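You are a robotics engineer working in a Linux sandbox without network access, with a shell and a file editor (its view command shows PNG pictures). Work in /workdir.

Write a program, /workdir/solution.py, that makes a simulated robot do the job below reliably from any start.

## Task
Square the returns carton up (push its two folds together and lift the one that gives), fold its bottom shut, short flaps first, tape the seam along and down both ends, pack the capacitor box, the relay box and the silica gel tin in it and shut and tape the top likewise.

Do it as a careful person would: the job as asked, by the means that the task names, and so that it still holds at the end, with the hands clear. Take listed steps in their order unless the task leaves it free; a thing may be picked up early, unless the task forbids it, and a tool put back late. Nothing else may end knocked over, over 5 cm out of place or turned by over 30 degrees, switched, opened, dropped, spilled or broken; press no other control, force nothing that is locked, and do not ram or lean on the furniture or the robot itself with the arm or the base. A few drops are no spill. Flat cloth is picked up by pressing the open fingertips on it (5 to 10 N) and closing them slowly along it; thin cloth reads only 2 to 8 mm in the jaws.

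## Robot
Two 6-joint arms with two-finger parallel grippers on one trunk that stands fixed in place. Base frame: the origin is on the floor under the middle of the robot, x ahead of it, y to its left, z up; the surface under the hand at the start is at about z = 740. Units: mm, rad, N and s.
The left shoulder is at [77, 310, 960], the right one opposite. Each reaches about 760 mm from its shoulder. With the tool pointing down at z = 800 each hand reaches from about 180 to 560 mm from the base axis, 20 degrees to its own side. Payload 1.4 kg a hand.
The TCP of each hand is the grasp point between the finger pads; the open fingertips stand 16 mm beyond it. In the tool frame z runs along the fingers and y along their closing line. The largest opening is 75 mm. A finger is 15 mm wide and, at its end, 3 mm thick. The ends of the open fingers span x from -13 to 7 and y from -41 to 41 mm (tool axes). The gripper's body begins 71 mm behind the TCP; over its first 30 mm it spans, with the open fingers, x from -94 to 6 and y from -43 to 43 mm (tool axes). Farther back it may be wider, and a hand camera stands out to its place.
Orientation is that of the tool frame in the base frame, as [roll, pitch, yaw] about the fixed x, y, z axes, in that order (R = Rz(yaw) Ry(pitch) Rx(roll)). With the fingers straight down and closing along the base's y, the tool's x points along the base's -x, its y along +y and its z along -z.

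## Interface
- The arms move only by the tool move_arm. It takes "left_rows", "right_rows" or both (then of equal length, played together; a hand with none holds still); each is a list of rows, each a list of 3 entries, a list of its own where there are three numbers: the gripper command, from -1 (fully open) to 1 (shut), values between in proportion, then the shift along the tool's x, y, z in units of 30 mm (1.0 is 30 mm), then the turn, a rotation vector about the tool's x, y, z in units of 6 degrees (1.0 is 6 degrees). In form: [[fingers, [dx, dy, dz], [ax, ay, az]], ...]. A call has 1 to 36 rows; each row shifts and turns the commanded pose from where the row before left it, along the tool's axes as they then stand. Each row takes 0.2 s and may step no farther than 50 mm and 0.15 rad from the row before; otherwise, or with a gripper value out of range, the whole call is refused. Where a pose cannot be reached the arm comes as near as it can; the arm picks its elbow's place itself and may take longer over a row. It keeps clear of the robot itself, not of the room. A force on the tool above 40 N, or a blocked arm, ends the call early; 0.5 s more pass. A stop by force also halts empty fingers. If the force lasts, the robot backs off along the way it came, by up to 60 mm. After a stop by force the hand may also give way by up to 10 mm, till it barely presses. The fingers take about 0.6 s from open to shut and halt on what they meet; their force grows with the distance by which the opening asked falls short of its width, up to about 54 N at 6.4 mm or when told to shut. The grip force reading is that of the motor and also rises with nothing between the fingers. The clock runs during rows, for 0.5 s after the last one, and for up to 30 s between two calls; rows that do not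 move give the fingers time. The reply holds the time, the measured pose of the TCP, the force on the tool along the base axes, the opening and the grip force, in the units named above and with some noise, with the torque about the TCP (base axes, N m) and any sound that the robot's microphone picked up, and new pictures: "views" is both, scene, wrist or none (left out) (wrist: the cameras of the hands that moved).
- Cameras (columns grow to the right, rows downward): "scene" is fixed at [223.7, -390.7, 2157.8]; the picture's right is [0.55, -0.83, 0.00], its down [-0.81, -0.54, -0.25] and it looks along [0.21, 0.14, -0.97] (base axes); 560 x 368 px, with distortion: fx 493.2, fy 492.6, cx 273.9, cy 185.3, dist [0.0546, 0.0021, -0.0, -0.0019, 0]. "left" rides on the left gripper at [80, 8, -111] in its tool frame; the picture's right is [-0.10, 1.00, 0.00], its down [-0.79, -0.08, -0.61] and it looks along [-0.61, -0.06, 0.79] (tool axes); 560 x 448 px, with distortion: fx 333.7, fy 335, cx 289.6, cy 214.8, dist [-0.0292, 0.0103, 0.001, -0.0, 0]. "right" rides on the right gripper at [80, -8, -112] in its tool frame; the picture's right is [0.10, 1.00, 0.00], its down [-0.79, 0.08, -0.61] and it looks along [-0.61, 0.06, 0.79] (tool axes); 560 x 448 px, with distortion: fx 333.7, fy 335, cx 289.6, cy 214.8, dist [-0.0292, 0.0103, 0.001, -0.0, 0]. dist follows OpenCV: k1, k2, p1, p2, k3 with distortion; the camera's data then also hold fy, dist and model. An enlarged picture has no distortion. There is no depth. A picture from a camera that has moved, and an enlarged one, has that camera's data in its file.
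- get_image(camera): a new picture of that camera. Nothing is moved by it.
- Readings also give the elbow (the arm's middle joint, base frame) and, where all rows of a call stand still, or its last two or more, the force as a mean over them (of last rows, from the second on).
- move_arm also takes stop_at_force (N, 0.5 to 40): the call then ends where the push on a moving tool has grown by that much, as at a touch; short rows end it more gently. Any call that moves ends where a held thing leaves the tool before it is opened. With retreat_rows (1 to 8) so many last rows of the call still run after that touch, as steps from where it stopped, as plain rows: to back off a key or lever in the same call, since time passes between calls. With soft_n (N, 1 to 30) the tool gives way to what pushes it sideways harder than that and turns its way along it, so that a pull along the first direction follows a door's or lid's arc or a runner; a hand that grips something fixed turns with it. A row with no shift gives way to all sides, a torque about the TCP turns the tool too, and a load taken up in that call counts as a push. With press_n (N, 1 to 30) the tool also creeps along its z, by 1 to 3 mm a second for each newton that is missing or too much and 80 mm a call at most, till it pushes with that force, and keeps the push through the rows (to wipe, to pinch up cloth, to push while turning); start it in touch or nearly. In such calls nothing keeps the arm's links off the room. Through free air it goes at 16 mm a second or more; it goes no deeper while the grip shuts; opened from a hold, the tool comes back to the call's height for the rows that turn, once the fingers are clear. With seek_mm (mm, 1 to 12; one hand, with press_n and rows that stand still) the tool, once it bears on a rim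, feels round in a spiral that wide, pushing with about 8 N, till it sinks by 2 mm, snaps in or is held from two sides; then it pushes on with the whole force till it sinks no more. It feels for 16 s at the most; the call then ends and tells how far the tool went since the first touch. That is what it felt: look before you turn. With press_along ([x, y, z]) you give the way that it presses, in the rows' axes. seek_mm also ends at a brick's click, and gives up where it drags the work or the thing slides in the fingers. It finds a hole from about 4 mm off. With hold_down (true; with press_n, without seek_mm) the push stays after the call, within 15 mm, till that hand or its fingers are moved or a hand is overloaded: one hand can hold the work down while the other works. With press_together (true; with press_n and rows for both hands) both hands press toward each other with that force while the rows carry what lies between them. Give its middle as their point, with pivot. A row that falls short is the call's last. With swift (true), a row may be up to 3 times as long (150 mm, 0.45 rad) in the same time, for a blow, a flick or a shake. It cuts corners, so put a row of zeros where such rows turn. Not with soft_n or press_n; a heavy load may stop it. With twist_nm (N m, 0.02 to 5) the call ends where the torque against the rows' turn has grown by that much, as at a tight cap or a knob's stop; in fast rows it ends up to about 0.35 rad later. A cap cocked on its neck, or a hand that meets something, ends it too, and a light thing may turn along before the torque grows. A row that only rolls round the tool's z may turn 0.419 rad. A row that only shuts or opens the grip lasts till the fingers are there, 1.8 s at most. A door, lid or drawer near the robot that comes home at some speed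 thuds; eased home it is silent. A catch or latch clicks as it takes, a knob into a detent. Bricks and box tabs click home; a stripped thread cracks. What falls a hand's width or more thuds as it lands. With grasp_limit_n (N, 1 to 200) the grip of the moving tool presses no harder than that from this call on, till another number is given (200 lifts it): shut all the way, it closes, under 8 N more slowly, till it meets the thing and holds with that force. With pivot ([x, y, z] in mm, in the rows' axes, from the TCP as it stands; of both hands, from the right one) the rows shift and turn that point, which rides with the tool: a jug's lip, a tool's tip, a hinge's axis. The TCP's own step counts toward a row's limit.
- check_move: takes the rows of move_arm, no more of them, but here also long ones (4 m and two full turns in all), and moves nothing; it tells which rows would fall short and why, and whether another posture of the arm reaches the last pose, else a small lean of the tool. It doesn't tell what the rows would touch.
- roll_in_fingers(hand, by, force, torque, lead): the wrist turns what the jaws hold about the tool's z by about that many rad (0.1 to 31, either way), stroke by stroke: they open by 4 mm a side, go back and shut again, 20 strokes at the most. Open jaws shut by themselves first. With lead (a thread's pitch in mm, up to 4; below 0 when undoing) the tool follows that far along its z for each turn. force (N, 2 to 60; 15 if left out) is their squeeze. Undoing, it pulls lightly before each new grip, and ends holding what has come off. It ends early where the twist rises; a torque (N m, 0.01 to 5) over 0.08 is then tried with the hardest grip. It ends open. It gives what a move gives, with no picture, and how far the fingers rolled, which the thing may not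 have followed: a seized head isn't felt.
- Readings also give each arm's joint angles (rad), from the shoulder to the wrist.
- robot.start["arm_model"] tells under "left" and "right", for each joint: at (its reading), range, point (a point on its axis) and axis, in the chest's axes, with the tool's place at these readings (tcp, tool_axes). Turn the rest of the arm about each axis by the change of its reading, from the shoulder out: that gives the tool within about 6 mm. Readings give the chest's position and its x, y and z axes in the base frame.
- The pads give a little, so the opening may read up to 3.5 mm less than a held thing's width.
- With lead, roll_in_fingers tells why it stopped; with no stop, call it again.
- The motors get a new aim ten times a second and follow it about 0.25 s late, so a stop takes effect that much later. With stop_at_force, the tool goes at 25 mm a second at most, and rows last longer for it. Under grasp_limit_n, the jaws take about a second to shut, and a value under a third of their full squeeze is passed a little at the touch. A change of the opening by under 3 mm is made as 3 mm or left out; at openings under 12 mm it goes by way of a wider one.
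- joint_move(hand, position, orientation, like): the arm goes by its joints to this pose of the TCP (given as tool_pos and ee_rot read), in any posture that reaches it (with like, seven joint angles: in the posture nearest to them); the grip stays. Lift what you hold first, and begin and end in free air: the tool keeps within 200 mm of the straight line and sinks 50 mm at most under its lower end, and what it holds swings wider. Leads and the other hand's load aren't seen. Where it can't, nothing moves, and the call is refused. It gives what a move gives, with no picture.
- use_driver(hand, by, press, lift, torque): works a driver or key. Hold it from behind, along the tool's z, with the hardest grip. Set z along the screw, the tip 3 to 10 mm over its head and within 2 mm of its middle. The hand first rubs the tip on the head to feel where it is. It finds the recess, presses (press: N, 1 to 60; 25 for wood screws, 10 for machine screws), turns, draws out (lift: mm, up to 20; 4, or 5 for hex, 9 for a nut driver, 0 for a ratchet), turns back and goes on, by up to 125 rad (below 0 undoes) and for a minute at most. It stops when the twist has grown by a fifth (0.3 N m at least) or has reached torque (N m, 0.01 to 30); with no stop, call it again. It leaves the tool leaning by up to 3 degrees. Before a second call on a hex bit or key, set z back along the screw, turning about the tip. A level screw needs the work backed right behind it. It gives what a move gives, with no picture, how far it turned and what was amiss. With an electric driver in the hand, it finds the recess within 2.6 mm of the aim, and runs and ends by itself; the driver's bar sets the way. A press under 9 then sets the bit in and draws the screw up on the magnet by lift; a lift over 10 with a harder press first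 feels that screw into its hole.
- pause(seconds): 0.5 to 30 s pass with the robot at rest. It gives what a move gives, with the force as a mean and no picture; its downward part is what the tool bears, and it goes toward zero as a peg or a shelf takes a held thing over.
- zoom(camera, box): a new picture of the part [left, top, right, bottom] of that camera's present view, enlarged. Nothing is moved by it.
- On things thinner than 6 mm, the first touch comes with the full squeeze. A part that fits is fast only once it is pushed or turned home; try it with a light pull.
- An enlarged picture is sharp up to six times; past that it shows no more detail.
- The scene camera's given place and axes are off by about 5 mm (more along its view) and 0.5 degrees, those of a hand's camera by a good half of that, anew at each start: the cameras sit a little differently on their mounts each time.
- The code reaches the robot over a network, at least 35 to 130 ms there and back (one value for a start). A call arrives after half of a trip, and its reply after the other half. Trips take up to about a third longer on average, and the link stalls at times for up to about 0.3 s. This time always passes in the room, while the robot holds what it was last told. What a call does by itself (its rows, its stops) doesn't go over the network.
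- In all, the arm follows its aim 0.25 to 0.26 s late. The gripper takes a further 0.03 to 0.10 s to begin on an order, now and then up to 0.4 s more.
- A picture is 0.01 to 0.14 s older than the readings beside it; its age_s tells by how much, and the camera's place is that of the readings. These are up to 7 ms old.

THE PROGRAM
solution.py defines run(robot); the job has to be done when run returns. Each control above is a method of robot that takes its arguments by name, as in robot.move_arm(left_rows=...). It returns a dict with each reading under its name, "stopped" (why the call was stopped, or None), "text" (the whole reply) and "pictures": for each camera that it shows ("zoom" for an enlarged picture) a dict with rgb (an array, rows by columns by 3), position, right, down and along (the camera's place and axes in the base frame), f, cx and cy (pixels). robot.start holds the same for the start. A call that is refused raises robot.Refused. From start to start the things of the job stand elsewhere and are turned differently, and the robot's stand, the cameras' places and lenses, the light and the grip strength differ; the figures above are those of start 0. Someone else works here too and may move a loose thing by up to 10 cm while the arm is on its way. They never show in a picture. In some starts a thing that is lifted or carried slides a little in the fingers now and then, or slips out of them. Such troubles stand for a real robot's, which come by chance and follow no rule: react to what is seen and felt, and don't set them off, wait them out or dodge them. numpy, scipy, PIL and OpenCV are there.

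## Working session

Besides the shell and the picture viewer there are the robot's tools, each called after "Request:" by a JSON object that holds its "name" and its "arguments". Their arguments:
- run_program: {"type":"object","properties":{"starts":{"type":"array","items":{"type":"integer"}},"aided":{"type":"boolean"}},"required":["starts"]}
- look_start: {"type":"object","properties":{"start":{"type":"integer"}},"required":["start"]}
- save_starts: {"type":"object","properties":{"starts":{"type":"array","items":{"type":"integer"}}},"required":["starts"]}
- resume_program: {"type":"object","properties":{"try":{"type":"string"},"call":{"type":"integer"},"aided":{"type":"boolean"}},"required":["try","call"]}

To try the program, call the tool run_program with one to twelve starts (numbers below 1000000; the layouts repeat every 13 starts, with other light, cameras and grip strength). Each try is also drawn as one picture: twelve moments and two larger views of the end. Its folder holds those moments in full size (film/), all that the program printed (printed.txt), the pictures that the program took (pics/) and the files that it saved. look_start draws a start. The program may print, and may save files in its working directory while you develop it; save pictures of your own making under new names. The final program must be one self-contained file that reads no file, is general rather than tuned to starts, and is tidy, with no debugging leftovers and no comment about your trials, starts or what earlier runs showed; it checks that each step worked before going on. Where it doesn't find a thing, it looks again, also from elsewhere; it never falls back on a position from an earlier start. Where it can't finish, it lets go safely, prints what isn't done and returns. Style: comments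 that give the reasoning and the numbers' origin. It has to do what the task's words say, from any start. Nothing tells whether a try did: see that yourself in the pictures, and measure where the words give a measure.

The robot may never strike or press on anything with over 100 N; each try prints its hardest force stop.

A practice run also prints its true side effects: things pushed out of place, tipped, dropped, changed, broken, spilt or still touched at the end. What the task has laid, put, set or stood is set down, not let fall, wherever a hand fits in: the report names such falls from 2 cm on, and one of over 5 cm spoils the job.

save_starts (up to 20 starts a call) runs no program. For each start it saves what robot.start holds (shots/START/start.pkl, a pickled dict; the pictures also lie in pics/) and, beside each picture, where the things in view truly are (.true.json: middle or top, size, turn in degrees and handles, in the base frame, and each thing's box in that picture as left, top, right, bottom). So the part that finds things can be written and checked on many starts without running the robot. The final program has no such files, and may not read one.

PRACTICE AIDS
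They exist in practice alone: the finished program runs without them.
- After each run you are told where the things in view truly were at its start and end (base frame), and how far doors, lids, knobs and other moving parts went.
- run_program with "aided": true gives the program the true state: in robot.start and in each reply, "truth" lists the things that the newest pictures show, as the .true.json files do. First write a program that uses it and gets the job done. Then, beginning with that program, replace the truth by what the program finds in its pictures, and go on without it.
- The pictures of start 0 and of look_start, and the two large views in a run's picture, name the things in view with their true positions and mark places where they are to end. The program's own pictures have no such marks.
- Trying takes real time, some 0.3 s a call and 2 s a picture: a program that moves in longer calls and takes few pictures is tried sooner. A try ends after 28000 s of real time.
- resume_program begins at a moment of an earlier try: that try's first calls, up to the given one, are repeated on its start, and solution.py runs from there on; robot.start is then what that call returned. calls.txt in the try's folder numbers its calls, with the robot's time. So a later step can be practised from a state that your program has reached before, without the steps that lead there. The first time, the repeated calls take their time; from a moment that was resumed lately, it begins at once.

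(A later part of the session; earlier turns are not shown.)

```bash
cd /workdir; cat src/b_motion.py
```

```text
# ----------------------------------------------------------------------------- motion
NOTHING = np.zeros((0, 4))


class Trouble(Exception):
    """A step did not work out."""


class Arms:
    """Moves the two arms, and keeps track of the commanded poses that rows start from."""

    def __init__(self, robot):
        self.robot = robot
        self.reading = robot.start
        self.command = {h: self.pose(h) for h in HANDS}
        self.grip = {h: float(np.clip(1 - self.width(h) / 37.5, -1, 1)) for h in HANDS}
        self.load = dict.fromkeys(HANDS, NOTHING)  # balls of what a hand carries
        self.unsure = set()  # hands whose commanded pose is known only roughly
        self.sounds = []
        self.random = np.random.default_rng(0)

    def pose(self, hand):
        R = Rotation.from_euler("xyz", self.reading[hand + "_ee_rot"]).as_matrix()
        return vec(*self.reading[hand + "_tool_pos"]), R

    def point(self, hand, point=FINGERTIP):
        p, R = self.pose(hand)
        return p + R @ point

    def force(self, hand):
        return vec(*self.reading[hand + "_wrist_force"])

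    def width(self, hand):
        return self.reading[hand + "_grip_width"]

    def joints(self, hand):
        return inverse(hand, *self.command[hand])[0]

    def balls(self, hand, q=None, grip=None):
        tool = np.vstack([hand_balls(hand, self.grip[hand] if grip is None else grip), self.load[hand]])
        return arm_balls(hand, self.joints(hand) if q is None else q, tool)

    def play(self, paths, settle=1, **options):
        """Runs paths (hand: one pose a row) together. Returns whether they ran to their end."""
        count = max(len(path) for path in paths.values()) + settle
        paths = {h: list(path) + [path[-1]] * (count - len(path)) for h, path in paths.items()}
        for first in range(0, count, 36):
            rows = {}
            for hand, path in paths.items():
                rows[hand + "_rows"] = []
                for p, R in path[first:first + 36]:
                    p0, R0 = self.command[hand]
                    rows[hand + "_rows"].append([self.grip[hand], (R0.T @ (p - p0) / 30).tolist(),
                                                 (rotvec(R0.T @ R) / (6 * DEG)).tolist()])
                    self.command[hand] = p, R
            self.reading = self.robot.move_arm(**rows, **options)
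            self.sounds += re.findall("rip|snap|thud", str(self.reading.get("heard")))
            if self.reading["stopped"] or "out of reach" in self.reading["text"]:
                # The robot takes its command back to about where the tool has got to.
                self.command.update({hand: self.pose(hand) for hand in paths})
                self.unsure.update(paths)
                return False
        return True

    def move(self, *stations, step=20.0, swing=0.1, settle=1, **options):
        """Straight lines through stations ({hand: pose}); the hands reach each one together.
        step (mm) and swing (rad) are the most that a row of 0.2 s covers."""
        paths = {h: [self.command[h]] for h in stations[0]}
        for station in stations:
            legs = {h: (p - paths[h][-1][0], rotvec(paths[h][-1][1].T @ R)) for h, (p, R) in station.items()}
            n = int(max(max(np.linalg.norm(d) / step, np.linalg.norm(w) / swing) for d, w in legs.values())) + 1
            for hand, (d, w) in legs.items():
                p, R = paths[hand][-1]
                paths[hand] += [(p + d * i / n, R @ Rotation.from_rotvec(w * i / n).as_matrix())
                                for i in range(1, n + 1)]
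        return self.play({h: path[1:] for h, path in paths.items()}, settle, **options)

    def wait(self, seconds):
        self.reading = self.robot.pause(seconds=seconds)

    def shifted(self, hand, by):
        p, R = self.command[hand]
        return p + by, R

    def fingers(self, grips, rows=3, **options):
        self.grip.update(grips)
        self.play({h: [self.command[h]] for h in grips}, rows - 1, **options)

    def land(self, hand, drop=50, force=6):
        """Lowers a hand until it meets something, and gives its fingertips' height as it is read."""
        p, R = self.command[hand]
        self.move({hand: (p - drop * Z, R)}, step=2.5, stop_at_force=force)
        self.command[hand] = vec(p[0], p[1], self.command[hand][0][2]), R  # a touch leaves it on its line
        return self.point(hand)[2]

    def room(self, hand, p, R, boxes, grip=None, other=None, pinched=()):
        """How comfortable poses are, in mm: the least of the clearance (the fingertips, which
        are to touch things, aside) and the reach margin, with 0.01 rad counted as 1 mm.
        Boxes that are pinched count for all but the fingers."""
        q, spare = inverse(hand, p, R)
        room, within = 100 * spare, spare > 0
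        if within.any():
            balls = self.balls(hand, q[within], grip)
            gaps = np.minimum(np.delete(box_gaps(balls, boxes + FIXED), FINGERTIP_BALLS, -1).min(-1),
                              box_gaps(balls, pinched)[:, 2 * len(FINGER_BALLS):].min(-1))
            room[within] = np.minimum(room[within], gaps if other is None else np.minimum(gaps, ball_gap(balls, other) - 10))
        return room

    def least_room(self, hand, poses, boxes, grip=None, other=None):
        return self.room(hand, *stack(poses), boxes, grip, other).min()

    def easiest(self, hand, options, poses, boxes, grip=None, enough=10.0):
        """The first of the options whose poses leave enough room, or else the one that leaves most."""
        return max(options, key=lambda option: min(enough, self.least_room(hand, poses(option), boxes, grip)))

    def route(self, hand, goal, other, boxes, margin):
        """Joint angles of a way to `goal` that keeps clear of the boxes and the other arm's balls,
        and its clearances. It is direct if it can be, else found by a two-tree random search and
        shortened. Like a rubber band, it is then pushed off whatever it passes closely."""
        start = self.joints(hand)

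        def gaps(q):
            balls, spare = self.balls(hand, q), inverse(hand, *forward(hand, q)[:2])[1]
            return np.concatenate([box_gaps(balls, boxes + FIXED), np.stack([ball_gap(balls, other) - 10, 1000 * spare], -1)], -1)

        def clearance(q):
            return gaps(q).min(-1)

        def spread(way, apart):
            marks = np.r_[0, np.cumsum(np.abs(np.diff(way, axis=0)).max(1))]
            return np.array([np.interp(np.linspace(0, marks[-1], 3 + int(marks[-1] / apart)), marks, q) for q in np.transpose(way)]).T

        ends = [(forward(hand, q)[0], clearance(q) - 2) for q in (start, goal)]

        def free(*way):
            q = spread(way, 0.035)
            p = forward(hand, q)[0]
            # Near its ends the way may be as tight as those ends are.
            need = np.min([c + 0.2 * np.linalg.norm(p - e, axis=1) for e, c in ends], 0)
            return bool((clearance(q) >= np.minimum(need, margin)).all())

        trees = [[(start, None)], [(goal, None)]]
        way = [start, goal] if free(start, goal) else None
        for trial in range(1500):
            if way:
                break
            tree, far = trees[trial % 2], trees[1 - trial % 2]
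            middle = start + (goal - start) * self.random.random()
            aim = np.clip(middle + self.random.normal(size=6) * vec(0.3, 0.4, 0.5, 0.6, 0.5, 0.5) * (1 + trial / 500),
                          LOW + 0.1, HIGH - vec(0.1, 0.1, 0.5, 0.1, 0.2, 0.1))
            aim[2], aim[4] = max(aim[2], 0.45), max(aim[4], -1.33)
            near = min(tree, key=lambda node: np.abs(node[0] - aim).sum())
            aim = near[0] + (aim - near[0]) * min(1.0, self.random.uniform(0.1, 0.7) / np.abs(aim - near[0]).max())
            if not free(near[0], aim):
                continue
            tree.append((aim, near))
            meet = min(far, key=lambda node: np.abs(node[0] - aim).sum())
            if free(aim, meet[0]):
                halves = []
                for node in (tree[-1], meet):
                    halves.append([])
                    while node:
                        halves[-1].append(node[0])
                        node = node[1]
                way = (halves[0][::-1] + halves[1])[::-1 if trial % 2 else 1]
        if not way:
            raise Trouble("no clear way for the %s arm" % hand)
        for _ in range(30 if len(way) > 2 else 0):
            i, j = sorted(self.random.choice(len(way) - 1, 2, replace=False))
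            a = way[i] + (way[i + 1] - way[i]) * self.random.random()
            b = way[j] + (way[j + 1] - way[j]) * self.random.random()
            if free(a, b):
                way = way[:i + 1] + [a, b] + way[j + 1:]
        band = spread(way, 0.07)
        for _ in range(20 if clearance(band).min() < 40 else 0):
            crowding = np.exp(-gaps(band[1:-1, None] + 0.01 * np.eye(7, 6)).clip(min=0) / 9).sum(-1)
            slope = crowding[:, :6] - crowding[:, 6:]
            band[1:-1] += 0.3 * np.diff(band, 2, axis=0) - 0.02 * slope / (np.linalg.norm(slope, axis=1, keepdims=True) + 0.04)
            way = band.copy() if free(*band) else way
        way = spread(way, 0.004)
        return way, clearance(way)

    def reset(self, hand):
        """Rows are steps, so an error in the commanded pose would last. A move by joints sets it anew."""
        p, R = self.command[hand]
        self.unsure.remove(hand)
        with contextlib.suppress(self.robot.Refused):
            self.reading = self.robot.joint_move(hand=hand, position=p.tolist(), like=list(self.reading[hand + "_joint angles"]),
                                                 orientation=Rotation.from_matrix(R).as_euler("xyz").tolist())

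    def travel(self, goals, boxes, grips=None, margin=22.0, step=42.0):
        """Takes hands through free air to their goal poses, one after the other, or together
        where their ways allow it. The grips change before the hands set off."""
        ways, ends = {}, {}
        for hand, goal in goals.items():
            ends[hand], spare = inverse(hand, *goal)
            if spare < 0:
                raise Trouble("a pose is out of the %s arm's reach" % hand)
        for hand in self.unsure & set(goals):
            self.reset(hand)
        wait = 2 * any(self.grip[hand] != grip for hand, grip in (grips or {}).items())
        self.grip.update(grips or {})
        # A hand whose goal is still taken up by the other arm goes second.
        for hand in sorted(goals, key=lambda h: -ball_gap(self.balls(h, ends[h]), self.balls(OTHER[h]))):
            other = OTHER[hand]
            fine, clear = self.route(hand, ends[hand], self.balls(other, ends[other] if ways else None), boxes, margin)
            ps, Rs = forward(hand, fine)[:2]
            length = np.maximum(np.linalg.norm(np.diff(ps, axis=0), axis=1) / step,
                                np.linalg.norm(rotvec(np.swapaxes(Rs[:-1], 1, 2) @ Rs[1:]), axis=1) / 0.125)
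            # The arm follows late and so cuts corners, the less the slower it goes.
            length = np.r_[0, np.cumsum(length / np.clip(clear[1:] / 50, 0.4, 1))]
            marks = np.linspace(0, length[-1], 2 + int(length[-1]))[1:]
            ways[hand] = np.vstack([fine[[0] * wait], fine[np.searchsorted(length, marks[:-1])], ends[hand]])
        count = max(len(q) for q in ways.values())
        both = [self.balls(h, q[np.minimum(np.arange(count), len(q) - 1)]) for h, q in ways.items()]
        together = len(both) == 2 and ball_gap(*both).min() > 40
        for group in [list(ways)] if together else [[h] for h in ways]:
            if not self.play({h: list(zip(*forward(h, ways[h])[:2])) for h in group}):
                raise Trouble("an arm was stopped on its way")
```

```bash
cd /workdir; cat src/c_things.py
```

```text
# ----------------------------------------------------------------------------- the things
NEAR, RIGHT, FAR, LEFT = range(4)  # the carton's sides, as seen from the robot at a yaw of 0
OPEN, SHUT = (0, 0, 0, 0), (90, 90, 90, 90)
CIRCLE = turn(Z, np.arange(32) * np.pi / 16) @ X


def frame_of(y, z):
    return np.c_[np.cross(y, z), y, z]


def corners(centre, half, R):
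    return centre + (np.array(list(itertools.product((-1, 1), repeat=3))) * half) @ R.T


class Carton:
    """The carton, resting on the table with the middle of its walls over (x, y). Its creases
    are 240 and 170 mm apart, its walls 100 mm high, its flaps 85 mm long, its board 4 mm thick.
    At a yaw of 0 its long walls run from left to right (u). pitch: 0 lying with the end to be
    worked on toward the robot, 90 with that end up. skew: the angle between its walls, 2 when
    flat. flaps, under: how far the flaps of that end and of the other one are folded in."""

    def __init__(self, x, y, yaw, pitch=90.0, skew=90.0, flaps=OPEN, under=OPEN):
        self.state = dict(x=x, y=y, yaw=yaw, pitch=pitch, skew=skew, flaps=flaps, under=under)
        self.__dict__.update(self.state)
        self.u = turn(Z, yaw * DEG) @ -Y
        self.v = np.cross(Z, self.u)
        self.frame = np.c_[self.u, self.v, Z]
        self.axes = turn(self.u, -pitch * DEG) @ np.c_[self.u, Z, -self.v]
        long, short = 120 * self.u, 85 * self.axes @ vec(np.cos(skew * DEG), np.sin(skew * DEG), 0)
        self.creases = np.array([-long - short, long - short, long + short, short - long])
        self.middle = vec(x, y, 0)
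        self.middle[2] = TABLE_Z - self.outline()[..., 2].min()

    def but(self, **changes):
        return Carton(**{**self.state, **changes})

    def moved(self, **by):
        return self.but(**{name: self.state[name] + change for name, change in by.items()})

    def off(self, other):
        """How far it is from another pose, with a degree of yaw counted as 4 mm."""
        return np.linalg.norm([self.x - other.x, self.y - other.y, 4 * wrap(self.yaw - other.yaw)])

    def way_to(self, goal, count):
        by = {name: goal.state[name] - self.state[name] for name in ("x", "y", "yaw", "skew")}
        return [self.moved(**{name: t * change for name, change in by.items()}) for t in np.linspace(0, 1, count)]

    def at(self, u, v, height):
        return vec(self.x, self.y, TABLE_Z + height) + u * self.u + v * self.v

    def flap(self, side, angle=None, end=1):
        """The middle of a flap's hinge, half of that hinge as a vector, the direction from the
        hinge to the flap's free edge, and the normal in which the flap moves as it folds in."""
        a, b = self.creases[side], self.creases[(side + 1) % 4]
        angle = ((self.flaps if end > 0 else self.under)[side] if angle is None else angle) * DEG
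        up, inward = end * self.axes[:, 2], np.cross(self.axes[:, 2], unit(b - a))
        # The short flaps hinge one thickness lower, so as to lie under the long ones.
        hinge = self.middle + (a + b) / 2 + (47 if side % 2 else 51) * up - 2 * inward
        return (hinge, (b - a) / 2, np.cos(angle) * up + np.sin(angle) * inward,
                np.cos(angle) * inward - np.sin(angle) * up)

    def flap_box(self, side, end=1):
        hinge, half, out, normal = self.flap(side, end=end)
        return box(hinge + 42.5 * out, (2 * np.linalg.norm(half), 4, 85), frame_of(normal, out))

    def boxes(self, without=None):
        """Walls and flaps as boxes; `without` leaves out that side's flap of the working end."""
        boxes = [self.flap_box(side, end) for side in range(4) for end in (1, -1) if (side, end) != (without, 1)]
        for side in range(4):
            hinge, half, up, inward = self.flap(side, 0)
            boxes.append(box(hinge - up * ((hinge - self.middle) @ up), (2 * np.linalg.norm(half) + 8, 4, 100), frame_of(inward, up)))
        return boxes

    def outline(self):
        return np.array([corners(*b) for b in self.boxes()])

    def well(self):
        """All that is not inside the open carton, up to the height of its flaps."""
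        height = self.top() + 83
        return [box(self.at(218 * u, 183 * v, height / 2), (600 - 400 * abs(u), 600 - 400 * abs(v), height), self.frame)
                for u, v in ((1, 0), (-1, 0), (0, 1), (0, -1))]

    def rim(self):
        """Points all over its walls and flaps, some 30 mm apart."""
        flaps = [self.flap(side, end=end) for side in range(4) for end in (1, -1)]
        along = np.linspace(-1, 1, 8)[:, None]
        return np.vstack([hinge + along * half + reach * out for hinge, half, out, _ in flaps for reach in (-25, 0, 30, 60, 85)])

    def top(self):
        """The height of the long flaps' outer faces above the table, once they are shut."""
        return self.middle[2] - TABLE_Z + 53

    def pinch(self, side, along, slant, flip, askew=0.0, back=0.0):
        """The pose of jaws that hold a flap 64 mm from its hinge and `along` from its middle.
        The fingers point at the hinge, turned by `slant` within the flap's plane and by `askew`
        out of it. `back` draws them off the flap: over its free edge, or over its side if they lie along it."""
        hinge, half, out, _ = self.flap(side)
        aim, normal = self.flap(side, self.flaps[side] + askew)[2:]
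        sideways = unit(half) * np.sin(slant * DEG)
        z = sideways - aim * np.cos(slant * DEG)
        away = out - 0.6 * sideways if abs(slant) < 70 else -z
        return hinge + 64 * out + along * unit(half) + back * away, frame_of(flip * normal, z)

    def bent(self, side, angle):
        return self.but(flaps=tuple(angle if i == side else a for i, a in enumerate(self.flaps)))


class Good:
    """One of the things to be packed, by the middle of its top face and its yaw."""
    SIZES = {"capacitor box": vec(110, 54, 42), "relay box": vec(100, 48, 36), "silica gel tin": vec(52, 52, 47)}

    def __init__(self, name, top, yaw):
        self.name, self.top, self.yaw, self.size = name, top, yaw, self.SIZES[name]
        self.round = self.size[0] == self.size[1]

    def moved(self, x=0.0, y=0.0, yaw=0.0):
        return Good(self.name, self.top + vec(x, y, 0), self.yaw + yaw)

    def boxes(self):
        return [box(self.top - Z * self.size[2] / 2, self.size, turn(Z, self.yaw * DEG))]

    def pose(self, hold, up=0.0):
        """The hand's pose for a hold (heading, lean, side), with the fingertips 24 mm below the top."""
        heading, lean, side = hold
        return self.top + (up - 8) * Z, down(self.yaw + heading, lean, side)

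    def balls(self, hold):
        """The good in the tool's frame, once it is held."""
        middles = np.outer((-1, 0, 1), X) * (self.size[0] - self.size[1]) / 2 + (8 - self.size[2] / 2) * Z
        return np.c_[middles @ down(0, hold[1]), [30] * 3]

    def rim(self):
        """Points round the top face, from its middle, and their outward normals, side by side."""
        if self.round:
            return 25.6 * CIRCLE, CIRCLE
        axes, along = turn(Z, self.yaw * DEG), np.linspace(-0.85, 0.85, 8)[:, None]
        sides = [(X, Y), (Y, -X), (-X, -Y), (-Y, X)]
        points = np.vstack([(normal + along * way) * self.size / 2 for normal, way in sides])
        return points @ axes.T, np.repeat([normal for normal, _ in sides], 8, 0) @ axes.T


class Gun:
    """The tape gun. In its own frame x runs from the handle to the head and z is up as it lies
    on its side; the sizes were measured in the pictures."""
    HUB, HANDLE, ROLLER = vec(33, 11, 27), vec(-90, -17, 0), vec(139, -49, 0)
    BALLS = vec([-138, -17, 0, 20], [-100, -17, 0, 20], [105, -30, 0, 28], [139, -49, 0, 26],
                *[[33 + 30 * x, 11 + 30 * y, 0, 29] for x, y, _ in CIRCLE[::4]])

    def __init__(self, x, y, yaw, up=0.0):
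        self.x, self.y, self.yaw = x, y, yaw
        self.centre, self.axes = vec(x, y, TABLE_Z + 29 + up), turn(Z, yaw * DEG)

    def moved(self, x=0.0, y=0.0, yaw=0.0, up=0.0):
        return Gun(self.x + x, self.y + y, self.yaw + yaw, up)

    def boxes(self):
        parts = ((33, 11, 0), (108, 108, 58)), ((120, -35, 0), (65, 55, 58)), (self.HANDLE, (130, 21, 29))
        return [box(self.centre + self.axes @ middle, size, self.axes) for middle, size in parts]

    def outline(self):
        """Its red parts: the hub of the roll and the handle."""
        return [self.centre + (self.HUB + 36 * CIRCLE) @ self.axes.T, corners(*self.boxes()[2])]

    def pose(self, grasp, up=0.0):
        return self.centre + self.axes @ grasp.at + up * Z, self.axes @ grasp.axes


class Grasp:
    """The hand on the gun's handle, in the gun's frame. The fingers are tilted toward the head,
    and to the side; facing is 1 with the hand's camera toward the head, and -1 the other way round."""

    def __init__(self, tilt, facing, side=0.0):
        self.at = vec(-62, -17, -2)
        self.axes = turn(X, -side * DEG) @ frame_of(-facing * Y, turn(Y, -tilt * DEG) @ -Z)

    def in_tool(self, points):
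        return (points - self.at) @ self.axes

    def balls(self):
        return np.c_[self.in_tool(Gun.BALLS[:, :3]), Gun.BALLS[:, 3]]
```

```bash
cd /workdir; cat src/f_job.py
```

```text
# ----------------------------------------------------------------------------- the job
# Places (x, y, yaw) where both hands reach all round the carton, for folding and packing and for
# taping. The best comes first; the others lie ever farther to the right, away from the goods.
FOLD_SPOTS = np.linspace((450, -190, 5), (420, -265, -1), 16)
TAPE_SPOTS = np.linspace((450, -180, 39), (385, -245, 39), 14)
# The wrist can only hold the gun upright if it has taken it with the camera toward the head,
# and for that the gun has to lie like this.
GUN_READY, TAPING = Gun(430, -530, 50), Grasp(15, 1)


class Bench:
    """What is known about the things on the table, and the ways to look at and shift the carton."""

    def __init__(self, robot):
        self.arms = Arms(robot)
        self.eyes = Eyes(self.arms)
        self.carton = self.table = self.gun = self.gun_home = None
        self.goods = {}  # those still on the table, by name; None for one that has not been found
        self.held = {}  # hand: the thing as it lay when it was picked up, and the hand's hold on it
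        self.trial = 0  # how often the present step has failed

    @staticmethod
    def expect(condition, trouble):
        if not condition:
            raise Trouble(trouble)

    def others(self):
        """All that stands on the table besides the carton, as boxes."""
        things = [thing for thing in (self.gun, *self.goods.values()) if thing]
        held = [thing for thing, _ in self.held.values()]
        return self.table.tall + [b for thing in things if thing not in held for b in thing.boxes()]

    def boxes(self):
        return self.others() + self.carton.boxes()

    def gap(self, points):
        """How far places on the table are from all else that is on it."""
        level = points * vec(1, 1, 0) + (TABLE_Z + 20) * Z
        return np.minimum(self.table.gap(points), box_gaps((level, 0), self.others()))

    def survey(self):
        arms, eyes = self.arms, self.eyes
        unknown = [box((500, 0, TABLE_Z), (600, 1600, 160)), box((850, -100, 880), (400, 800, 280))]
        eyes.make_way(grid(np.arange(260, 720, 50), np.arange(-720, 350, 50)), unknown)
        eyes.cast = colour_cast(eyes.view())
        view = eyes.view()
        self.carton, misfit = eyes.flat()
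        if misfit > 0.15:
            raise Trouble("there is no flat carton in sight")
        self.table = Table(view, self.carton)
        for name in ("relay box", "capacitor box", "silica gel tin"):
            self.goods[name] = self.spot_good(view, name)
        eyes.line_up(self.free_spot(Carton(0, 0, 0)).at(0, 0, 0), self.boxes())
        x, y, _ = eyes.shift
        view.position += eyes.shift
        self.carton = self.carton.moved(x=x, y=y)
        self.goods = {name: good and good.moved(x=x, y=y) for name, good in self.goods.items()}
        self.table = Table(view, self.carton)
        self.find_gun()

    def spot_good(self, view, name):
        floor = box((self.table.near - 200, 0, TABLE_Z + 45), (400, 1600, 2))  # glare on it can pass for a white box
        return self.eyes.good(view, name, self.boxes() + [floor])

    def find_gun(self):
        """The scene camera may not take in the gun's corner of the table, so the right hand looks."""
        spots = [vec(x, y, TABLE_Z) for x, y in ((500, -600), (480, -480), (430, -700), (590, -560), (370, -570))]
        for spot in ([self.gun.centre] if self.gun else []) + spots:
            gun = find_gun(self.eyes.peer("right", spot, Z, self.boxes(), 190))
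            if gun:
                self.gun = gun
                return
        raise Trouble("the tape gun is not to be found")

    def look(self, *other_states, **steps):
        """Finds the carton again, with the hands out of the way."""
        self.eyes.make_way(self.carton.outline(), self.boxes())
        carton, misfit, view = self.eyes.carton([self.carton, *other_states], self.others(), **steps)
        if misfit > 0.3:
            raise Trouble("the carton is not in the shape that it should have")
        self.carton = carton.but(skew=max(carton.skew, 2))
        self.table.update(view, carton)
        return view

    def still_there(self):
        """Whether the carton is where it was, as far as the arms let it be seen."""
        view = self.eyes.about(self.carton, 45, self.others())
        seen, misfit = fit_outline(view, board_mask(view), self.carton, dict(x=6, y=6))
        return np.linalg.norm(seen.middle - self.carton.middle) < 12 and misfit < 0.5

    def placed(self, carton, spots):
        """This carton at each of the spots, and well on the table."""
        return [carton.but(x=max(x, self.table.near + 110), y=y, yaw=yaw) for x, y, yaw in spots]

    def free_spot(self, carton, spots=FOLD_SPOTS, enough=20):
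        return max(self.placed(carton, spots), key=lambda carton: min(self.gap(carton.rim()).min(), enough))

    @staticmethod
    def touches(carton):
        """Where fingertips may press the carton to shift it, in its own frame: (place, push,
        orientations of the hand), and the pairs of these that go together."""
        leans = list(itertools.product((0, -22, 22), (0, -25, 25)))
        if carton.skew < 35:  # anywhere on top of the flat carton, but well apart
            R = np.array([turn(X, a * DEG) @ turn(Y, b * DEG) @ down(heading) for a, b in leans for heading in range(0, 360, 45)])
            touches = [(vec(u, v, 10), -Z, R) for u in range(-160, 161, 80) for v in (-100, 0, 100)]
            return touches, [(i, j) for i, j in itertools.permutations(range(len(touches)), 2)
                             if np.linalg.norm(touches[i][0] - touches[j][0]) > 150]
        touches, half = [], vec(124, 89 if carton.pitch else 52, 0)
        for axis, along, sign in itertools.product((X, Y) if carton.pitch else (X,), (0, -0.4, 0.4, -0.75, 0.75), (-1, 1)):
            inward = sign * axis
            # The fingers slant in toward the wall, so that only a tip touches it.
            slant, lean, heading = vec(*itertools.product((24, 38, 52), (0, -22, 22, -45, 45), range(0, 360, 30))).T
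            R = turn(np.cross(inward, Z), slant * DEG) @ turn(inward, lean * DEG) @ down(heading)
            touches.append((half * (along * (X + Y - axis) - inward) + (carton.middle[2] - TABLE_Z + 15) * Z, inward, R))
        return touches, [(i, i ^ 1) for i in range(len(touches))]

    def shove_grips(self, way, tried):
        """The two touches that take the carton as far along a way as the arms can go, as
        {hand: (place, push, orientation)}, and that part of the way. Places that were tried in
        vain count for less."""
        arms, (touches, pairs) = self.arms, self.touches(way[0])
        stages = [(c, out, self.others() + c.boxes()) for c, out in ((way[0], 22), *((c, 0) for c in way))]

        def reach(hand, where, push, R):
            room, score = np.full(len(R), 16.0), np.zeros(len(R))
            for done, (c, out, boxes) in enumerate(stages):
                on = room > 4
                tool = c.frame @ R[on]
                p = c.at(*(where - out * push)) + 8 * Z - tool @ FINGERTIP
                room[on] = np.minimum(room[on], arms.room(hand, p, tool, boxes, 1))
                score = np.where(room > 4, done + room / 20, score)
            # The flat side of a finger holds better on the board than its narrow edge does.
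            pick = np.argmax(score - 0.5 * np.abs(R[:, :, 0] @ push) * (score > 0))
            return score[pick], (where, push, R[pick])

        plans, best = [], {hand: [reach(hand, *touch) for touch in touches] for hand in HANDS}
        for i, j in pairs:
            (a, left), (b, right) = best["left"][i], best["right"][j]
            vain = sum(np.allclose(left[0], where) for where in tried)
            off_middle = np.linalg.norm((left[0] + right[0])[:2]) / 2
            plans.append((min(a, b) * 0.4 ** vain - off_middle / 400, dict(left=left, right=right), way[:int(min(a, b))]))
        for _, grips, part in sorted(plans, key=lambda plan: -plan[0]):
            if len(part) > 1 and ball_gap(*(
                    arms.balls(h, inverse(h, *stack(tip(h, c.frame @ R, c.at(*where)) for c in part))[0], 1)
                    for h, (where, _, R) in grips.items())).min() > 25:
                return grips, part
        return None, []

    def plan_shove(self, goal, tried):
        """Goes straight for the goal; where that gets nowhere, only slides or only turns."""
        now = self.carton
        for slide, spin in ((1, 1), (1, 0), (0, 1)):
            x, y, yaw = slide * (goal.x - now.x), slide * (goal.y - now.y), spin * wrap(goal.yaw - now.yaw)
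            length = np.hypot(x, y) + 4 * abs(yaw)
            way = [now.moved(x=t * x, y=t * y, yaw=t * yaw) for t in np.linspace(0, 1, 2 + int(length / 35))]
            tightest = min(self.gap(now.rim()).min(), 0) - 8
            grips, way = self.shove_grips([*itertools.takewhile(lambda c: self.gap(c.rim()).min() > tightest, way)], tried)
            if way and length > 8:
                return grips, way
        raise Trouble("the hands cannot get at the carton to shift it")

    def both_bear(self, pushes, least):
        """Whether both hands push in these directions, with so much between them. The joints'
        friction shifts a few newtons from one reading to the other."""
        forces = [-self.arms.force(hand) @ push for hand, push in pushes.items()]
        return MOCK or min(forces) > 1.5 and sum(forces) > least

    def slide(self, grips, way):
        """Takes the carton along a way with two fingertips, which press it with 7.5 N.
        They hold on the board better than the board does on the mat."""
        arms, start = self.arms, way[0]
        flat, extra = start.skew < 35, {hand: 0 * Z for hand in HANDS}

        def poses(c, out=0.0, force=0.0):
            return {h: tip(h, c.frame @ R, c.at(*(where - out * push)) + extra[h], force * c.frame @ push)
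                    for h, (where, push, R) in grips.items()}

        arms.travel(poses(start, 22), self.boxes(), dict(left=1, right=1))
        if not self.still_there():
            return
        for hand in HANDS if flat else ():
            extra[hand] = (arms.land(hand) - start.at(*grips[hand][0])[2]) * Z
        arms.move(poses(start, 0 if flat else 4), poses(start, force=7.5), step=6, settle=3)
        if self.both_bear({h: start.frame @ push for h, (_, push, _) in grips.items()}, 7):
            offsets = {h: arms.point(h) - start.at(*where) for h, (where, _, _) in grips.items()}
            for self.carton in (*way, way[-1]):
                across = self.carton.frame @ unit(grips["left"][0] - grips["right"][0])
                if not arms.move(poses(self.carton, force=7.5), step=10, swing=0.05):
                    break
                # The soft arms trail by a centimetre or two; that is made up for, but not against each other.
                short = {h: self.carton.at(*grips[h][0]) + offsets[h] - arms.point(h) for h in HANDS}
                for hand in HANDS:
                    change = short[hand] + across * (across @ (short[OTHER[hand]] - short[hand])) / 2
                    if flat:  # downward, a millimetre of the command makes about a newton
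                        change[2] = arms.force(hand)[2] - 7.5
                    extra[hand] = np.clip(extra[hand] + 0.6 * change, -30, 30)
            arms.move(poses(self.carton, force=7.5), step=5)
        # The fingertips leave from where they are, so as not to take the carton along.
        for hand, (where, push, _) in grips.items():
            extra[hand] = arms.point(hand) - self.carton.at(*where)
        arms.move(poses(self.carton, 8), poses(self.carton, 28), step=8)

    def shove(self, goal, will_do):
        """Slides the carton toward a goal, in as many goes as it takes until its place will do."""
        tried = []
        while not will_do(self.carton):
            if len(tried) > 5:
                raise Trouble("the carton could not be brought to where the hands can work on it")
            before = self.carton
            grips, way = self.plan_shove(goal, tried)
            self.slide(grips, way)
            self.look()
            if self.carton.off(way[-1]) > 0.6 * before.off(way[-1]):
                tried.append(grips["left"][0])

    def stands_at(self, carton, spots):
        """Whether the carton is at one of the spots, more exactly so after a failure."""
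        return min(map(carton.off, self.placed(carton, spots))) < (20 if self.trial else 28)

    def bring(self, spots):
        self.shove(self.free_spot(self.carton, spots), lambda carton: self.stands_at(carton, spots))
```

```bash
cd /workdir; cat src/g_folding.py
```

```text
class Folding(Bench):
    """Squares the carton up, folds its flaps and turns it over."""

    def square_up(self):
        if self.carton.skew < 35:
            self.shove(self.opening_spot(), lambda flat: self.opening_room(flat)[0] > 7)
            flat = self.carton
            self.lift_fold(min(24 + 2 * self.trial, 29))
            self.look(flat, skew=8)
        self.expect(self.carton.skew >= 35, "the carton's fold did not give")

    def opening_room(self, flat):
        """The room for opening the flat carton where it lies, and the left hand's lean and slant."""
        arms, others = self.arms, self.others()
        landings = np.array([flat.at(u, 0, 0) for u in (-235, -215, 215, 235)])
        bare = min(self.gap(landings).min() - 8, self.gap(flat.rim() - 15 * flat.u).min() + 14)
        if bare < 5 or abs(flat.yaw - 5) > 27:
            return min(bare, 0), None
        right = arms.least_room("right", [tip("right", down(flat.yaw, lean, side), flat.at(u, 0, height)) for u, height, lean, side in (
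            (230, 10, 10, -10), (140, 20, 10, -10), (110, 140, 24, -15), (-50, 145, 32, -15))], others, 1)
        ways = list(itertools.product((5, 15, 25, 35), (-33, -42)))
        poses = [stack(tip("left", down(flat.yaw, lean, min(side, slant)), flat.at(u, 0, 8)) for lean, side in ways)
                 for u, slant in ((-245, 0), (-200, 0), (-228, -48))]
        # In an arm that is nearly stretched, the joints' friction reads as a large force and stops the push.
        rooms = np.min([arms.room("left", *pose, others, 1) for pose in poses] + [100 * inverse("left", *poses[1])[1] - 14], 0)
        best = np.argmax(np.minimum(rooms, 16))
        return min(bare, right, rooms[best]), ways[best]

    def opening_spot(self):
        """A place near the work spot where the flat carton can be opened even if it lies 2 cm off."""
        best = -np.inf, None
        for yaw in (2, 12, 20, -8):
            flats = [[self.carton.but(x=x, y=y, yaw=yaw) for x in np.arange(max(360, self.table.near + 70), 501, 20)]
                     for y in range(-420, -119, 20)]
            rooms = np.float32([[min(self.opening_room(flat)[0], 14) for flat in row] for row in flats])
            scores = (rooms + cv2.erode(rooms, np.ones((3, 3)))).ravel()
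            best = max(best, *((score - 0.03 * np.linalg.norm(flat.at(-60, 0, 0)[:2] - FOLD_SPOTS[0, :2]), flat)
                               for score, flat in zip(scores, sum(flats, []))), key=lambda spot: spot[0])
            if best[0] > 24:
                break
        return best[1]

    def lift_fold(self, hardest):
        """The left fingertip stands against the left fold. The right one pushes the other fold toward
        it and lifts. The walls buckle under some 20 N, and that fold swings up on its 170 mm wall."""
        arms, flat, u = self.arms, self.carton, self.carton.u
        ajar = flat.skew > 11  # after a go that was broken off; it then needs no hard push
        start, pad, push = flat.skew if ajar else 2.0, vec(-3, 5, 6), hardest
        left = flat.at(-141 - 85 * np.cos(start * DEG), 0, 1)
        right = flat.at(310 - 85 * np.cos(start * DEG), 0, 0)  # where that fold would lie if it were flat
        lean, side = self.opening_room(flat)[1]

        def poses(angle, force=None, inward=0.0, out=0.0, up=0.0):
            if force is None:  # the toggle's push falls off quickly as the wall rises
                force = np.interp(angle, (6.5, 9.2, 9.9, 10.5, 12, 15, 20, 30, 45, 75), (13, 16, *push * vec(1, 0.85, 0.7, 0.55, 0.4), 8, 5.5, 3))
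            fold = (inward + 170 * (1 - np.cos(angle * DEG))) * -u + (4 + 168 * np.sin(angle * DEG)) * Z
            # The right finger overhangs a little: it then bears on the upper wall, which buckles soonest.
            R = down(flat.yaw, np.interp(angle, (10, 90), (10, 32)), np.interp(angle, (10, 60), (-10, -15)))
            held = down(flat.yaw, lean, np.interp(angle, (60, 105), (side, -48)))
            return {"left": tip("left", held, left - out * u + up * Z, 0.85 * force * u - max(3.5, 0.3 * force) * (up == 0) * Z),
                    "right": place("right", R, pad, right + fold + out * u + up * Z, -force * unit(410 * u + fold))}

        def swing(angles, step=12):
            """Along its finger the left arm is so stiff that a few millimetres make 30 N, and the tip's
            reading drifts by that much as load and slant change. So its aim follows that reading."""
            finger = arms.pose("left")[1][:, 2]
            left[:] += finger * (finger @ (arms.point("left") - left))
            return arms.move(*[poses(max(angle, start)) for angle in angles], step=step)

        def buckle():
            """How soft the arms are depends on their posture, so the push is raised until it reads right."""
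            nonlocal push
            for _ in range(4):
                if not swing((9.9, 9.9), 3):
                    return False
                short = hardest - u @ (arms.force("right") - arms.force("left")) / 2
                if short < 1 or push > 37 or before - span() > 25:
                    break
                push += min(1.2 * short, 5)
            return True

        def span():
            return np.linalg.norm(arms.point("right", pad) - arms.point("left"))

        arms.travel(poses(2, 0, up=22), self.boxes(), dict(left=1, right=1))
        self.expect(self.still_there(), "the carton has been moved")
        left[2] += arms.land("left") - TABLE_Z
        right[2] += arms.land("right") - TABLE_Z
        # The slanted left finger would dig into the mat if it slid, so the carton is pushed up to it.
        arms.move(poses(start, 0), poses(start, 3, 20), poses(start, 5, 38), poses(start, 5 if ajar else 11, 38), step=5, settle=3)
        gave, before = ajar or self.both_bear(dict(left=u, right=-u), 7.5), span()
        left[:] = arms.point("left")
        right += u * ((arms.point("right", pad) - right) @ u + 170 * (1 - np.cos(start * DEG)))
        # The folds of a carton that has not opened stay as far apart; at 40 degrees they are 23 mm closer.
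        gave = (gave and (ajar or swing((6.5, 9.2), 3) and buckle())
                and swing((*np.arange(10.5, 21, 1.5), *range(22, 41, 3))) and (ajar or 11 < before - span() < 45))
        # A crease springs back by a good third of its bend, so the walls are taken well beyond square.
        if (gave or MOCK) and all(swing(range(angle, angle + 13, 3)) for angle in range(46, 107, 15)):
            arms.wait(8)
            for angle in (113, 93):
                swing(range(angle, angle - 20, -4), 10)
            arms.move({"left": arms.shifted("left", -20 * u + 25 * Z), "right": arms.shifted("right", 70 * u + 10 * Z)}, step=10)
            self.carton = flat.moved(x=-88 * u[0], y=-88 * u[1]).but(skew=75)
        else:
            # The fingertips draw back level at first, or the left one would lift its fold.
            for out, up in ((20, 2), (25, 40)):
                arms.move({h: (p - (out + 20 * (h == "right")) * SIDE[h] * u + up * Z, R) for h in HANDS for p, R in [arms.pose(h)]}, step=6)

    def take_flaps(self, grips):
        """Pinches flaps of the working end ({hand: arguments of Carton.pinch})."""
        arms = self.arms
        arms.travel({h: self.carton.pinch(*grip, back=60) for h, grip in grips.items()},
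                    self.boxes(), dict.fromkeys(grips, -0.5))
        self.expect(self.still_there(), "the carton has been moved")
        self.expect(arms.move({h: self.carton.pinch(*grip) for h, grip in grips.items()}, step=12), "a finger met a flap's edge")
        arms.fingers(dict.fromkeys(grips, 1), 4, grasp_limit_n=45)
        self.mind_flaps(grips)

    def mind_flaps(self, hands):
        self.expect(all(1 < self.arms.width(hand) < 8 for hand in hands), "a flap is not in the jaws")

    def leave_flaps(self, carton, grips):
        self.mind_flaps(grips)
        self.arms.fingers(dict.fromkeys(grips, 0.2))
        self.arms.move({h: carton.pinch(*grip, back=65) for h, grip in grips.items()}, step=15)

    def pinch_rooms(self, hand, grips, stages):
        """The room for each of some grips on one flap, the least over stages (carton, back)."""
        side = grips[0][0]
        return np.min([self.arms.room(hand, *stack(c.pinch(*grip, back=back) for grip in grips), self.others() + c.boxes(side),
                                      0, pinched=[c.flap_box(side)]) for c, back in stages], 0)

    def twist(self, farthest):
        """Takes the open sleeve by both short flaps and draws them past each other, to bend its creases
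        beyond square. On the way it is carried to the work spot, just clear of the table."""
        arms, now = self.arms, self.carton
        square = self.free_spot(now.but(skew=90))
        twisted = self.free_spot(now.but(skew=farthest), FOLD_SPOTS + vec(0, 0, 0.3 * (90 - farthest)), 4)
        there, back = now.way_to(twisted, 6), twisted.way_to(square, 5)
        stages = [(now, 60), *((c, 0) for c in there + back), (square, 65)]
        grips = {}
        # A flap may be bent outward by up to 24 degrees, which eases the wrist, and it still springs back.
        for hand, side in (("left", LEFT), ("right", RIGHT)):
            options = list(itertools.product([side], (0, -25, 25, 45), range(-60, 46, 15), (1, -1), (0, -12, -24)))
            rooms = self.pinch_rooms(hand, options, stages)
            if rooms.max() < -2:
                self.bring(FOLD_SPOTS)
                raise Trouble("the short flaps were out of reach")
            grips[hand] = options[np.argmax(np.minimum(rooms, 12) - np.abs(options) @ vec(0, 0.03, 0.03, 0, 0.2))]
            print("   grip", grips[hand], rooms.max())

        def poses(carton, up=5.0):
            return {h: (p + up * Z, R) for h in HANDS for p, R in [carton.pinch(*grips[h])]}

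        self.take_flaps(grips)
        arms.move(*map(poses, there), step=12, swing=0.07)
        arms.wait(1 if farthest == 90 else 15)
        arms.move(*map(poses, back), poses(square, 0), step=12, swing=0.07)
        self.carton = square
        self.leave_flaps(square, grips)
        self.look(now, skew=8)

    def true_up(self):
        """The creases spring back by some 35 degrees. A sleeve that is left askew by over 15 degrees
        collapses when its flaps are pushed. A shove would shear it, so it is also shifted by its flaps."""
        askew = 90 - self.carton.skew
        if abs(askew) > 7 + 2 * self.trial:
            self.twist(90 + np.sign(askew) * (36 + 4 * self.trial) + askew / 4)
        elif not self.stands_at(self.carton, FOLD_SPOTS):
            self.twist(90)
        self.expect(abs(self.carton.skew - 90) < 7 + 2 * self.trial, "the carton does not stay square")

    def stand_up(self):
        """Lifts the near end by its upper flap. The far lower edge slides in until the carton's
        weight is over it; from there on the carton turns about that edge."""
        arms, lying = self.arms, self.carton
        if lying.pitch > 45:
            return
        upright = self.free_spot(lying.but(pitch=90, skew=max(lying.skew, 70)))
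        edge = lying.but(pitch=45).outline()[..., 2].argmin()
        start, end = (c.outline().reshape(-1, 3)[edge] for c in (lying, upright))
        way = []
        for pitch in (0, 12, 24, 36, 48, 58, 68, 78, 87):
            t = min(pitch / 58, 1)
            c = lying.moved(pitch=pitch, yaw=t * (upright.yaw - lying.yaw), skew=t * (upright.skew - lying.skew))
            x, y, _ = start + t * (end - start) - c.outline().reshape(-1, 3)[edge]
            # The flap bends a little on the way, which spares the wrist a third of the turn.
            way.append(c.moved(x=x, y=y).bent(FAR, np.interp(pitch, (0, 12, 75, 87), (-15, -5, 7, 19))))

        stages = [(c, 0) for c in way[::2]] + [(way[0], 60), (way[-1], 65)]
        grips = list(itertools.product([FAR], range(-60, 61, 30), range(-60, 61, 15), (1, -1)))
        rooms = np.array([self.pinch_rooms(hand, grips, stages) for hand in HANDS])
        # Held in the middle and straight on, the carton is least inclined to twist.
        hand, grip = np.unravel_index(np.argmax(np.minimum(rooms, 22) - np.abs(grips) @ vec(0, 0.1, 0.12, 0)), rooms.shape)
        print("   grip", HANDS[hand], grips[grip], rooms[hand, grip], upright.middle)
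        hand, grip = HANDS[hand], grips[grip]
        self.eyes.make_way(np.array([c.outline() for c in way]), self.boxes(), [OTHER[hand]])
        self.take_flaps({hand: (*grip, -15)})
        # Carried a little high, the lower edge slides without catching on the mat.
        poses = [c.pinch(*grip) for c in (*way[1:], way[-1])]
        arms.move(*[{hand: (p + up * Z, R)} for (p, R), up in zip(poses, (3, 8, 12, 12, 12, 12, 10, 6, 0))], step=15)
        self.carton = upright
        self.leave_flaps(way[-1], {hand: grip})
        self.look(lying, skew=8)
        self.expect(self.carton.pitch > 45, "the carton did not stand up")

    def place_for_folding(self):
        if self.carton.under == OPEN and not any(self.carton.flaps[1::2]):
            self.true_up()
        else:
            self.bring(FOLD_SPOTS)

    def fingertip_on(self, hand, carton, side, along, stages):
        """Chooses how the flat side of a fingertip pushes a long flap, 60 mm from its hinge, and gives
        the poses for that: by the flap's angle, the tip's distance outside it, its lift and its force."""
        def pose(stance, angle, off, up=0.0, force=0.0):
            heading, lean, tilt = stance
            hinge, _, out, normal = carton.flap(side, angle)
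            return tip(hand, down(carton.yaw - SIDE[hand] * (90 + heading), lean, tilt),
                       hinge + 60 * out - off * normal + along * carton.u + up * Z, force * normal if force else None)

        options = vec(*itertools.product(range(-30, 31, 15), range(15, 79, 9), range(-35, 21, 9)))
        rooms = np.min([self.arms.room(hand, *pose(options.T, *stage), self.others() + carton.bent(side, stage[0]).boxes(), 1,
                                       self.arms.balls(OTHER[hand])) for stage in stages], 0)
        best = np.argmax(np.minimum(rooms, 12) - np.abs(options - vec(0, 33, -8)) @ vec(0.08, 0.04, 0.1))
        print("   grip", hand, side, options[best], rooms[best])
        return functools.partial(pose, options[best])

    def flare(self):
        """A long flap that leans in by a few degrees blocks the short ones. The left hand takes the near
        one and a right fingertip pushes the far one. Bent out by 28 degrees, they rest at 7."""
        arms, carton, grip = self.arms, self.carton, (NEAR, -103, 74, 1)

        def poses(angle, *where):
            return {"left": carton.bent(NEAR, angle).pinch(*grip), "right": pose(angle, *where)}

        self.take_flaps({"left": grip})
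        pose = self.fingertip_on("right", carton, FAR, -15, ((0, -40, 55), (0, -40), (0, -13), (-28, -13)))
        arms.travel({"right": pose(0, -40, 55)}, self.boxes(), {"right": 1})
        self.expect(arms.move(poses(0, -40), poses(0, -3), poses(-14, -3, 0, -2), poses(-28, -3, 0, -3), step=8, settle=8),
                    "a finger met a flap's edge")
        arms.move(poses(-7, -3), poses(-7, -40), poses(-7, -40, 55), step=12)
        self.carton = carton.bent(NEAR, -7).bent(FAR, -7)
        self.leave_flaps(self.carton, {"left": grip})
        self.look(skew=3)

    def fold_short_flaps(self):
        """A fingertip on each short flap pushes it in beyond square, so that it stays nearly shut.
        Pushing off the middle, toward the sharp corners, squares a skewed carton on the way."""
        if self.carton.flaps[FAR] == 0:
            self.place_for_folding()
            self.flare()
        self.place_for_folding()
        arms, carton = self.arms, self.carton
        # Over the goods there is room for 115 degrees: the flap's edge then comes down to 64 mm.
        farthest = 115 if carton.under == SHUT else 125
        aside = np.clip(0.7 * (90 - carton.skew), -19, 19)

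        @functools.cache
        def state(angle):
            return carton.but(skew=np.interp(angle, (0, 25), (carton.skew, 90))).bent(LEFT, angle).bent(RIGHT, angle)

        def pose(hand, stance, angle, off=3.0):
            heading, tilt, slant = stance
            hinge, half, out, normal = state(angle).flap(LEFT if hand == "left" else RIGHT)
            R = turn(carton.v, -SIDE[hand] * slant * DEG) @ turn(carton.u, tilt * DEG) @ down(carton.yaw - heading * SIDE[hand])
            return tip(hand, R, hinge + 66 * out - off * normal + aside * unit(half))

        def stance(hand, headings, slants, stages):
            other_half = box(carton.at(200 * SIDE[hand], 0, 300), (400, 600, 600), carton.frame)
            return vec(*arms.easiest(hand, itertools.product(headings, (10, 20, 0, 30), slants),
                                     lambda stance: [pose(hand, stance, *stage) for stage in stages],
                                     self.others() + state(farthest).boxes() + [other_half], 1, 12))

        # Squeezed from end to end, the sleeve shears unless the fingertips hold on the flaps, as only
        # their flat sides do. From 55 degrees on the flaps brace it, and the hands turn to fit in it.
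        first = {h: stance(h, (0, 15), (30, 40, 20), ((0, 45), (0,), (30,), (55,))) for h in HANDS}
        last = {h: stance(h, (60, 75, 90, 45, 105, 30), (20, 10, 30, 40), ((65, 30), (90,), (farthest,))) for h in HANDS}

        def poses(angle, off=3.0, turned=1.0):
            return {h: pose(h, first[h] + turned * (last[h] - first[h]), angle, off) for h in HANDS}

        print("   grip", first, last, [round(arms.least_room(h, [poses(a, 3, np.interp(a, (55, 95), (0, 1)))[h] for a in range(0, farthest + 1, 5)], self.others() + state(farthest).boxes(), 1)) for h in HANDS])
        arms.travel(poses(0, 45, 0), self.boxes(), dict(left=1, right=1))
        self.expect(self.still_there(), "the carton has been moved")
        way = [poses(angle, turned=np.interp(angle, (55, 95), (0, 1))) for angle in np.linspace(0, farthest, 14)]
        self.expect(arms.move(*way, step=7), "a short flap is blocked")
        arms.wait(20)
        arms.move(*[poses(angle) for angle in np.linspace(farthest, 65, 5)], poses(65, 30), step=12)
        self.carton = state(75)
        view = self.look(skew=5)
        for side in (LEFT, RIGHT):
            self.carton = self.carton.bent(side, 75 * is_folded(view, self.carton, side))
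        self.expect(all(self.carton.flaps[1::2]), "a short flap stands open")

    def bend_far_flap(self, grip):
        """The left hand takes the far flap by its corner and bends it in, as far as the lower jaw has
        room. The right one holds the short flaps down meanwhile, or their edges would block it."""
        arms, carton = self.arms, self.carton

        def bend(*angles):
            way = [{"left": carton.bent(FAR, max(angle, carton.flaps[FAR])).pinch(*grip)} for angle in angles]
            self.expect(arms.move(*way, step=12), "the far flap is blocked")

        def back_of_fingers(heading, height):
            # Leaning by 39 degrees, the fingers' sloping backs lie level across both flaps.
            R = down(carton.yaw + heading, 39, 0, 180)
            return place("right", R, vec(-53, 0, -25), carton.at(0, -38, carton.top() - 6 + height))

        self.take_flaps({"left": grip})
        swept = [carton.bent(FAR, angle).flap_box(FAR) for angle in (0, 16, 32, 48)]
        heading = arms.easiest("right", range(92, 50, -6), lambda o: [back_of_fingers(o, up) for up in (48, -12)],
                               self.others() + swept, 1, 15)
        arms.travel({"right": back_of_fingers(heading, 48)}, self.boxes(), {"right": 1})
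        arms.move({"right": back_of_fingers(heading, -12)}, step=7)
        bend(*range(0, 49, 8))
        arms.move({"right": back_of_fingers(heading, 45)}, step=10)
        bend(55, 62)
        self.carton = carton.bent(LEFT, 85).bent(RIGHT, 85).bent(FAR, 27)  # as they rest once let go

    def press_flap(self, hand, side, held):
        """A fingertip pushes a long flap in along its arc and stays, pressing it flat. Of the far flap,
        the left hand reaches only the corner."""
        arms, start = self.arms, held.flaps[side] - 4
        pose = self.fingertip_on(hand, held, side, 45 if hand == "right" else -96, ((start, 24), (start, 13), (60, 13), (90, 13), (90, 13, 65)))
        arms.travel({hand: pose(start, 24)}, self.others() + held.boxes(), {hand: 1})
        way = [pose(angle, 3, force=2) for angle in np.linspace(start, 84, 9)] + [pose(90, 3, force=8)]
        free = arms.move(*[{hand: pose} for pose in way], step=7, settle=2)
        self.expect(free and (MOCK or abs(arms.point(hand)[2] - TABLE_Z - held.top()) < 20), "a long flap does not go flat")
        self.carton = self.carton.bent(side, 52)

    def fold_long_flaps(self):
        """The light carton would slide away from a push on one flap, so one hand always holds it:
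        first by the far flap, then by pressing on the near one."""
        self.bring(FOLD_SPOTS)
        arms, grip = self.arms, (FAR, 103, -74, -1)
        if self.carton.flaps[NEAR] > 0:
            self.press_flap("right", NEAR, self.carton)
        else:
            self.bend_far_flap(grip)
            self.press_flap("right", NEAR, self.carton.bent(FAR, 62))
            self.leave_flaps(self.carton.bent(FAR, 62), {"left": grip})
        self.press_flap("left", FAR, self.carton.bent(NEAR, 90))
        arms.wait(12)
        arms.move({h: arms.shifted(h, 80 * Z) for h in HANDS}, step=10)
        self.carton = self.carton.bent(LEFT, 88).bent(RIGHT, 88)
        self.look(skew=3)

    def tip_over(self):
        """Lifts the carton between two fingertips, which press its end walls toward the open end.
        Its weight swings that end toward the robot and up. Upside down, it is taken off the middle
        of those walls, so as to fall the right way; it then hangs some 30 degrees short of upright.
        It is set on its lowest edge and rolled down flat."""
        arms, before = self.arms, self.carton
        after = self.free_spot(before.but(pitch=90))
        aside = 18 if before.pitch < 0 else 4
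        start, end = (c.middle + c.axes @ vec(aside / np.tan(c.skew * DEG), aside, 34) for c in (before, after))
        end, edge = end - 6 * Z, after.at(0, -89, -6)
        rolling = [edge + turn(after.u, back * DEG) @ (end - edge) for back in np.linspace(14 + 1.8 * aside, 0, 5)]
        clear = 12 + np.linalg.norm((before.outline() - start) @ np.c_[before.v, Z], axis=-1).max()
        first, last = (vec(x, y, TABLE_Z + clear) for x, y, _ in (start, rolling[0]))
        way = [*((first + t * (last - first), t) for t in np.linspace(0, 1, 5)), *((where, 1) for where in rolling)]
        stages = [(start, 0, 24), (start, 0, 0), *((where, t, 0) for where, t in way[::2]), (end, 1, 0), (end, 1, 28)]

        def frame(t):
            return turn(Z, t * (after.yaw - before.yaw) * DEG) @ before.frame

        def pose(hand, stance, where, t, out, force=0.0):
            heading, slant, by, at_last = stance
            R = frame(t) @ turn(X, (at_last + (1 - t) * by) * DEG) @ turn(Y, -SIDE[hand] * slant * DEG) @ down(90 + heading)
            inward = SIDE[hand] * frame(t)[:, 0]
            return tip(hand, R, where - (124 + out) * inward, force * inward if force else None)

        def room(hand, options, where, t, out):
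            boxes = self.others() + (before.boxes() if where is start else [box(where, (248, 400, 400), frame(t))])
            return arms.room(hand, *pose(hand, options.T, where, t, out), boxes, 1)

        # The flat side of a finger holds best on the board, and the more the wrists turn along, the less the tips have to slip.
        options = vec(*itertools.product(range(0, 360, 20), (26, 38, 50), (0, 30, 60, 90), range(-30, 46, 15)))
        headings, slants, turns, _ = options.T
        worth = 0.05 * (np.minimum(turns, 60 - before.pitch) - np.abs(wrap(headings, 180))) - 0.02 * slants
        stances = {h: options[np.argmax(np.min([room(h, options, *stage) for stage in stages], 0).clip(max=12) + worth)] for h in HANDS}
        print("   grip", stances, [min(room(h, stances[h][None], *stage)[0] for stage in stages).round() for h in HANDS])

        def poses(*stage):
            return {h: pose(h, stances[h], *stage) for h in HANDS}

        arms.travel(poses(*stages[0]), self.boxes(), dict(left=1, right=1))
        self.expect(self.still_there(), "the carton has been moved")
        arms.move(poses(start, 0, 4), poses(start, 0, 0, 8), step=6, settle=3)
        self.expect(self.both_bear(dict(left=before.u, right=-before.u), 7), "the fingertips missed the carton")
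        arms.move(*[poses(*stage, 0, 8) for stage in way[:5]], step=10, swing=0.07, settle=3)
        arms.move(*[poses(*stage, 0, 8) for stage in way[5:]], step=8, settle=2)
        arms.move(poses(end, 1, 10), poses(*stages[-1]), step=5)
        self.carton = after

    def turn_over(self):
        if self.carton.flaps == SHUT:
            self.carton = self.carton.but(pitch=-90, flaps=OPEN, under=SHUT)
        for _ in range(4):
            pitch = pitch_of(self.look(), self.carton)
            if pitch != self.carton.pitch:
                self.carton = self.carton.but(pitch=pitch)
                self.look()
            if pitch == 90:
                return
            self.bring(FOLD_SPOTS)
            self.tip_over()
        raise Trouble("the carton did not turn over")
```

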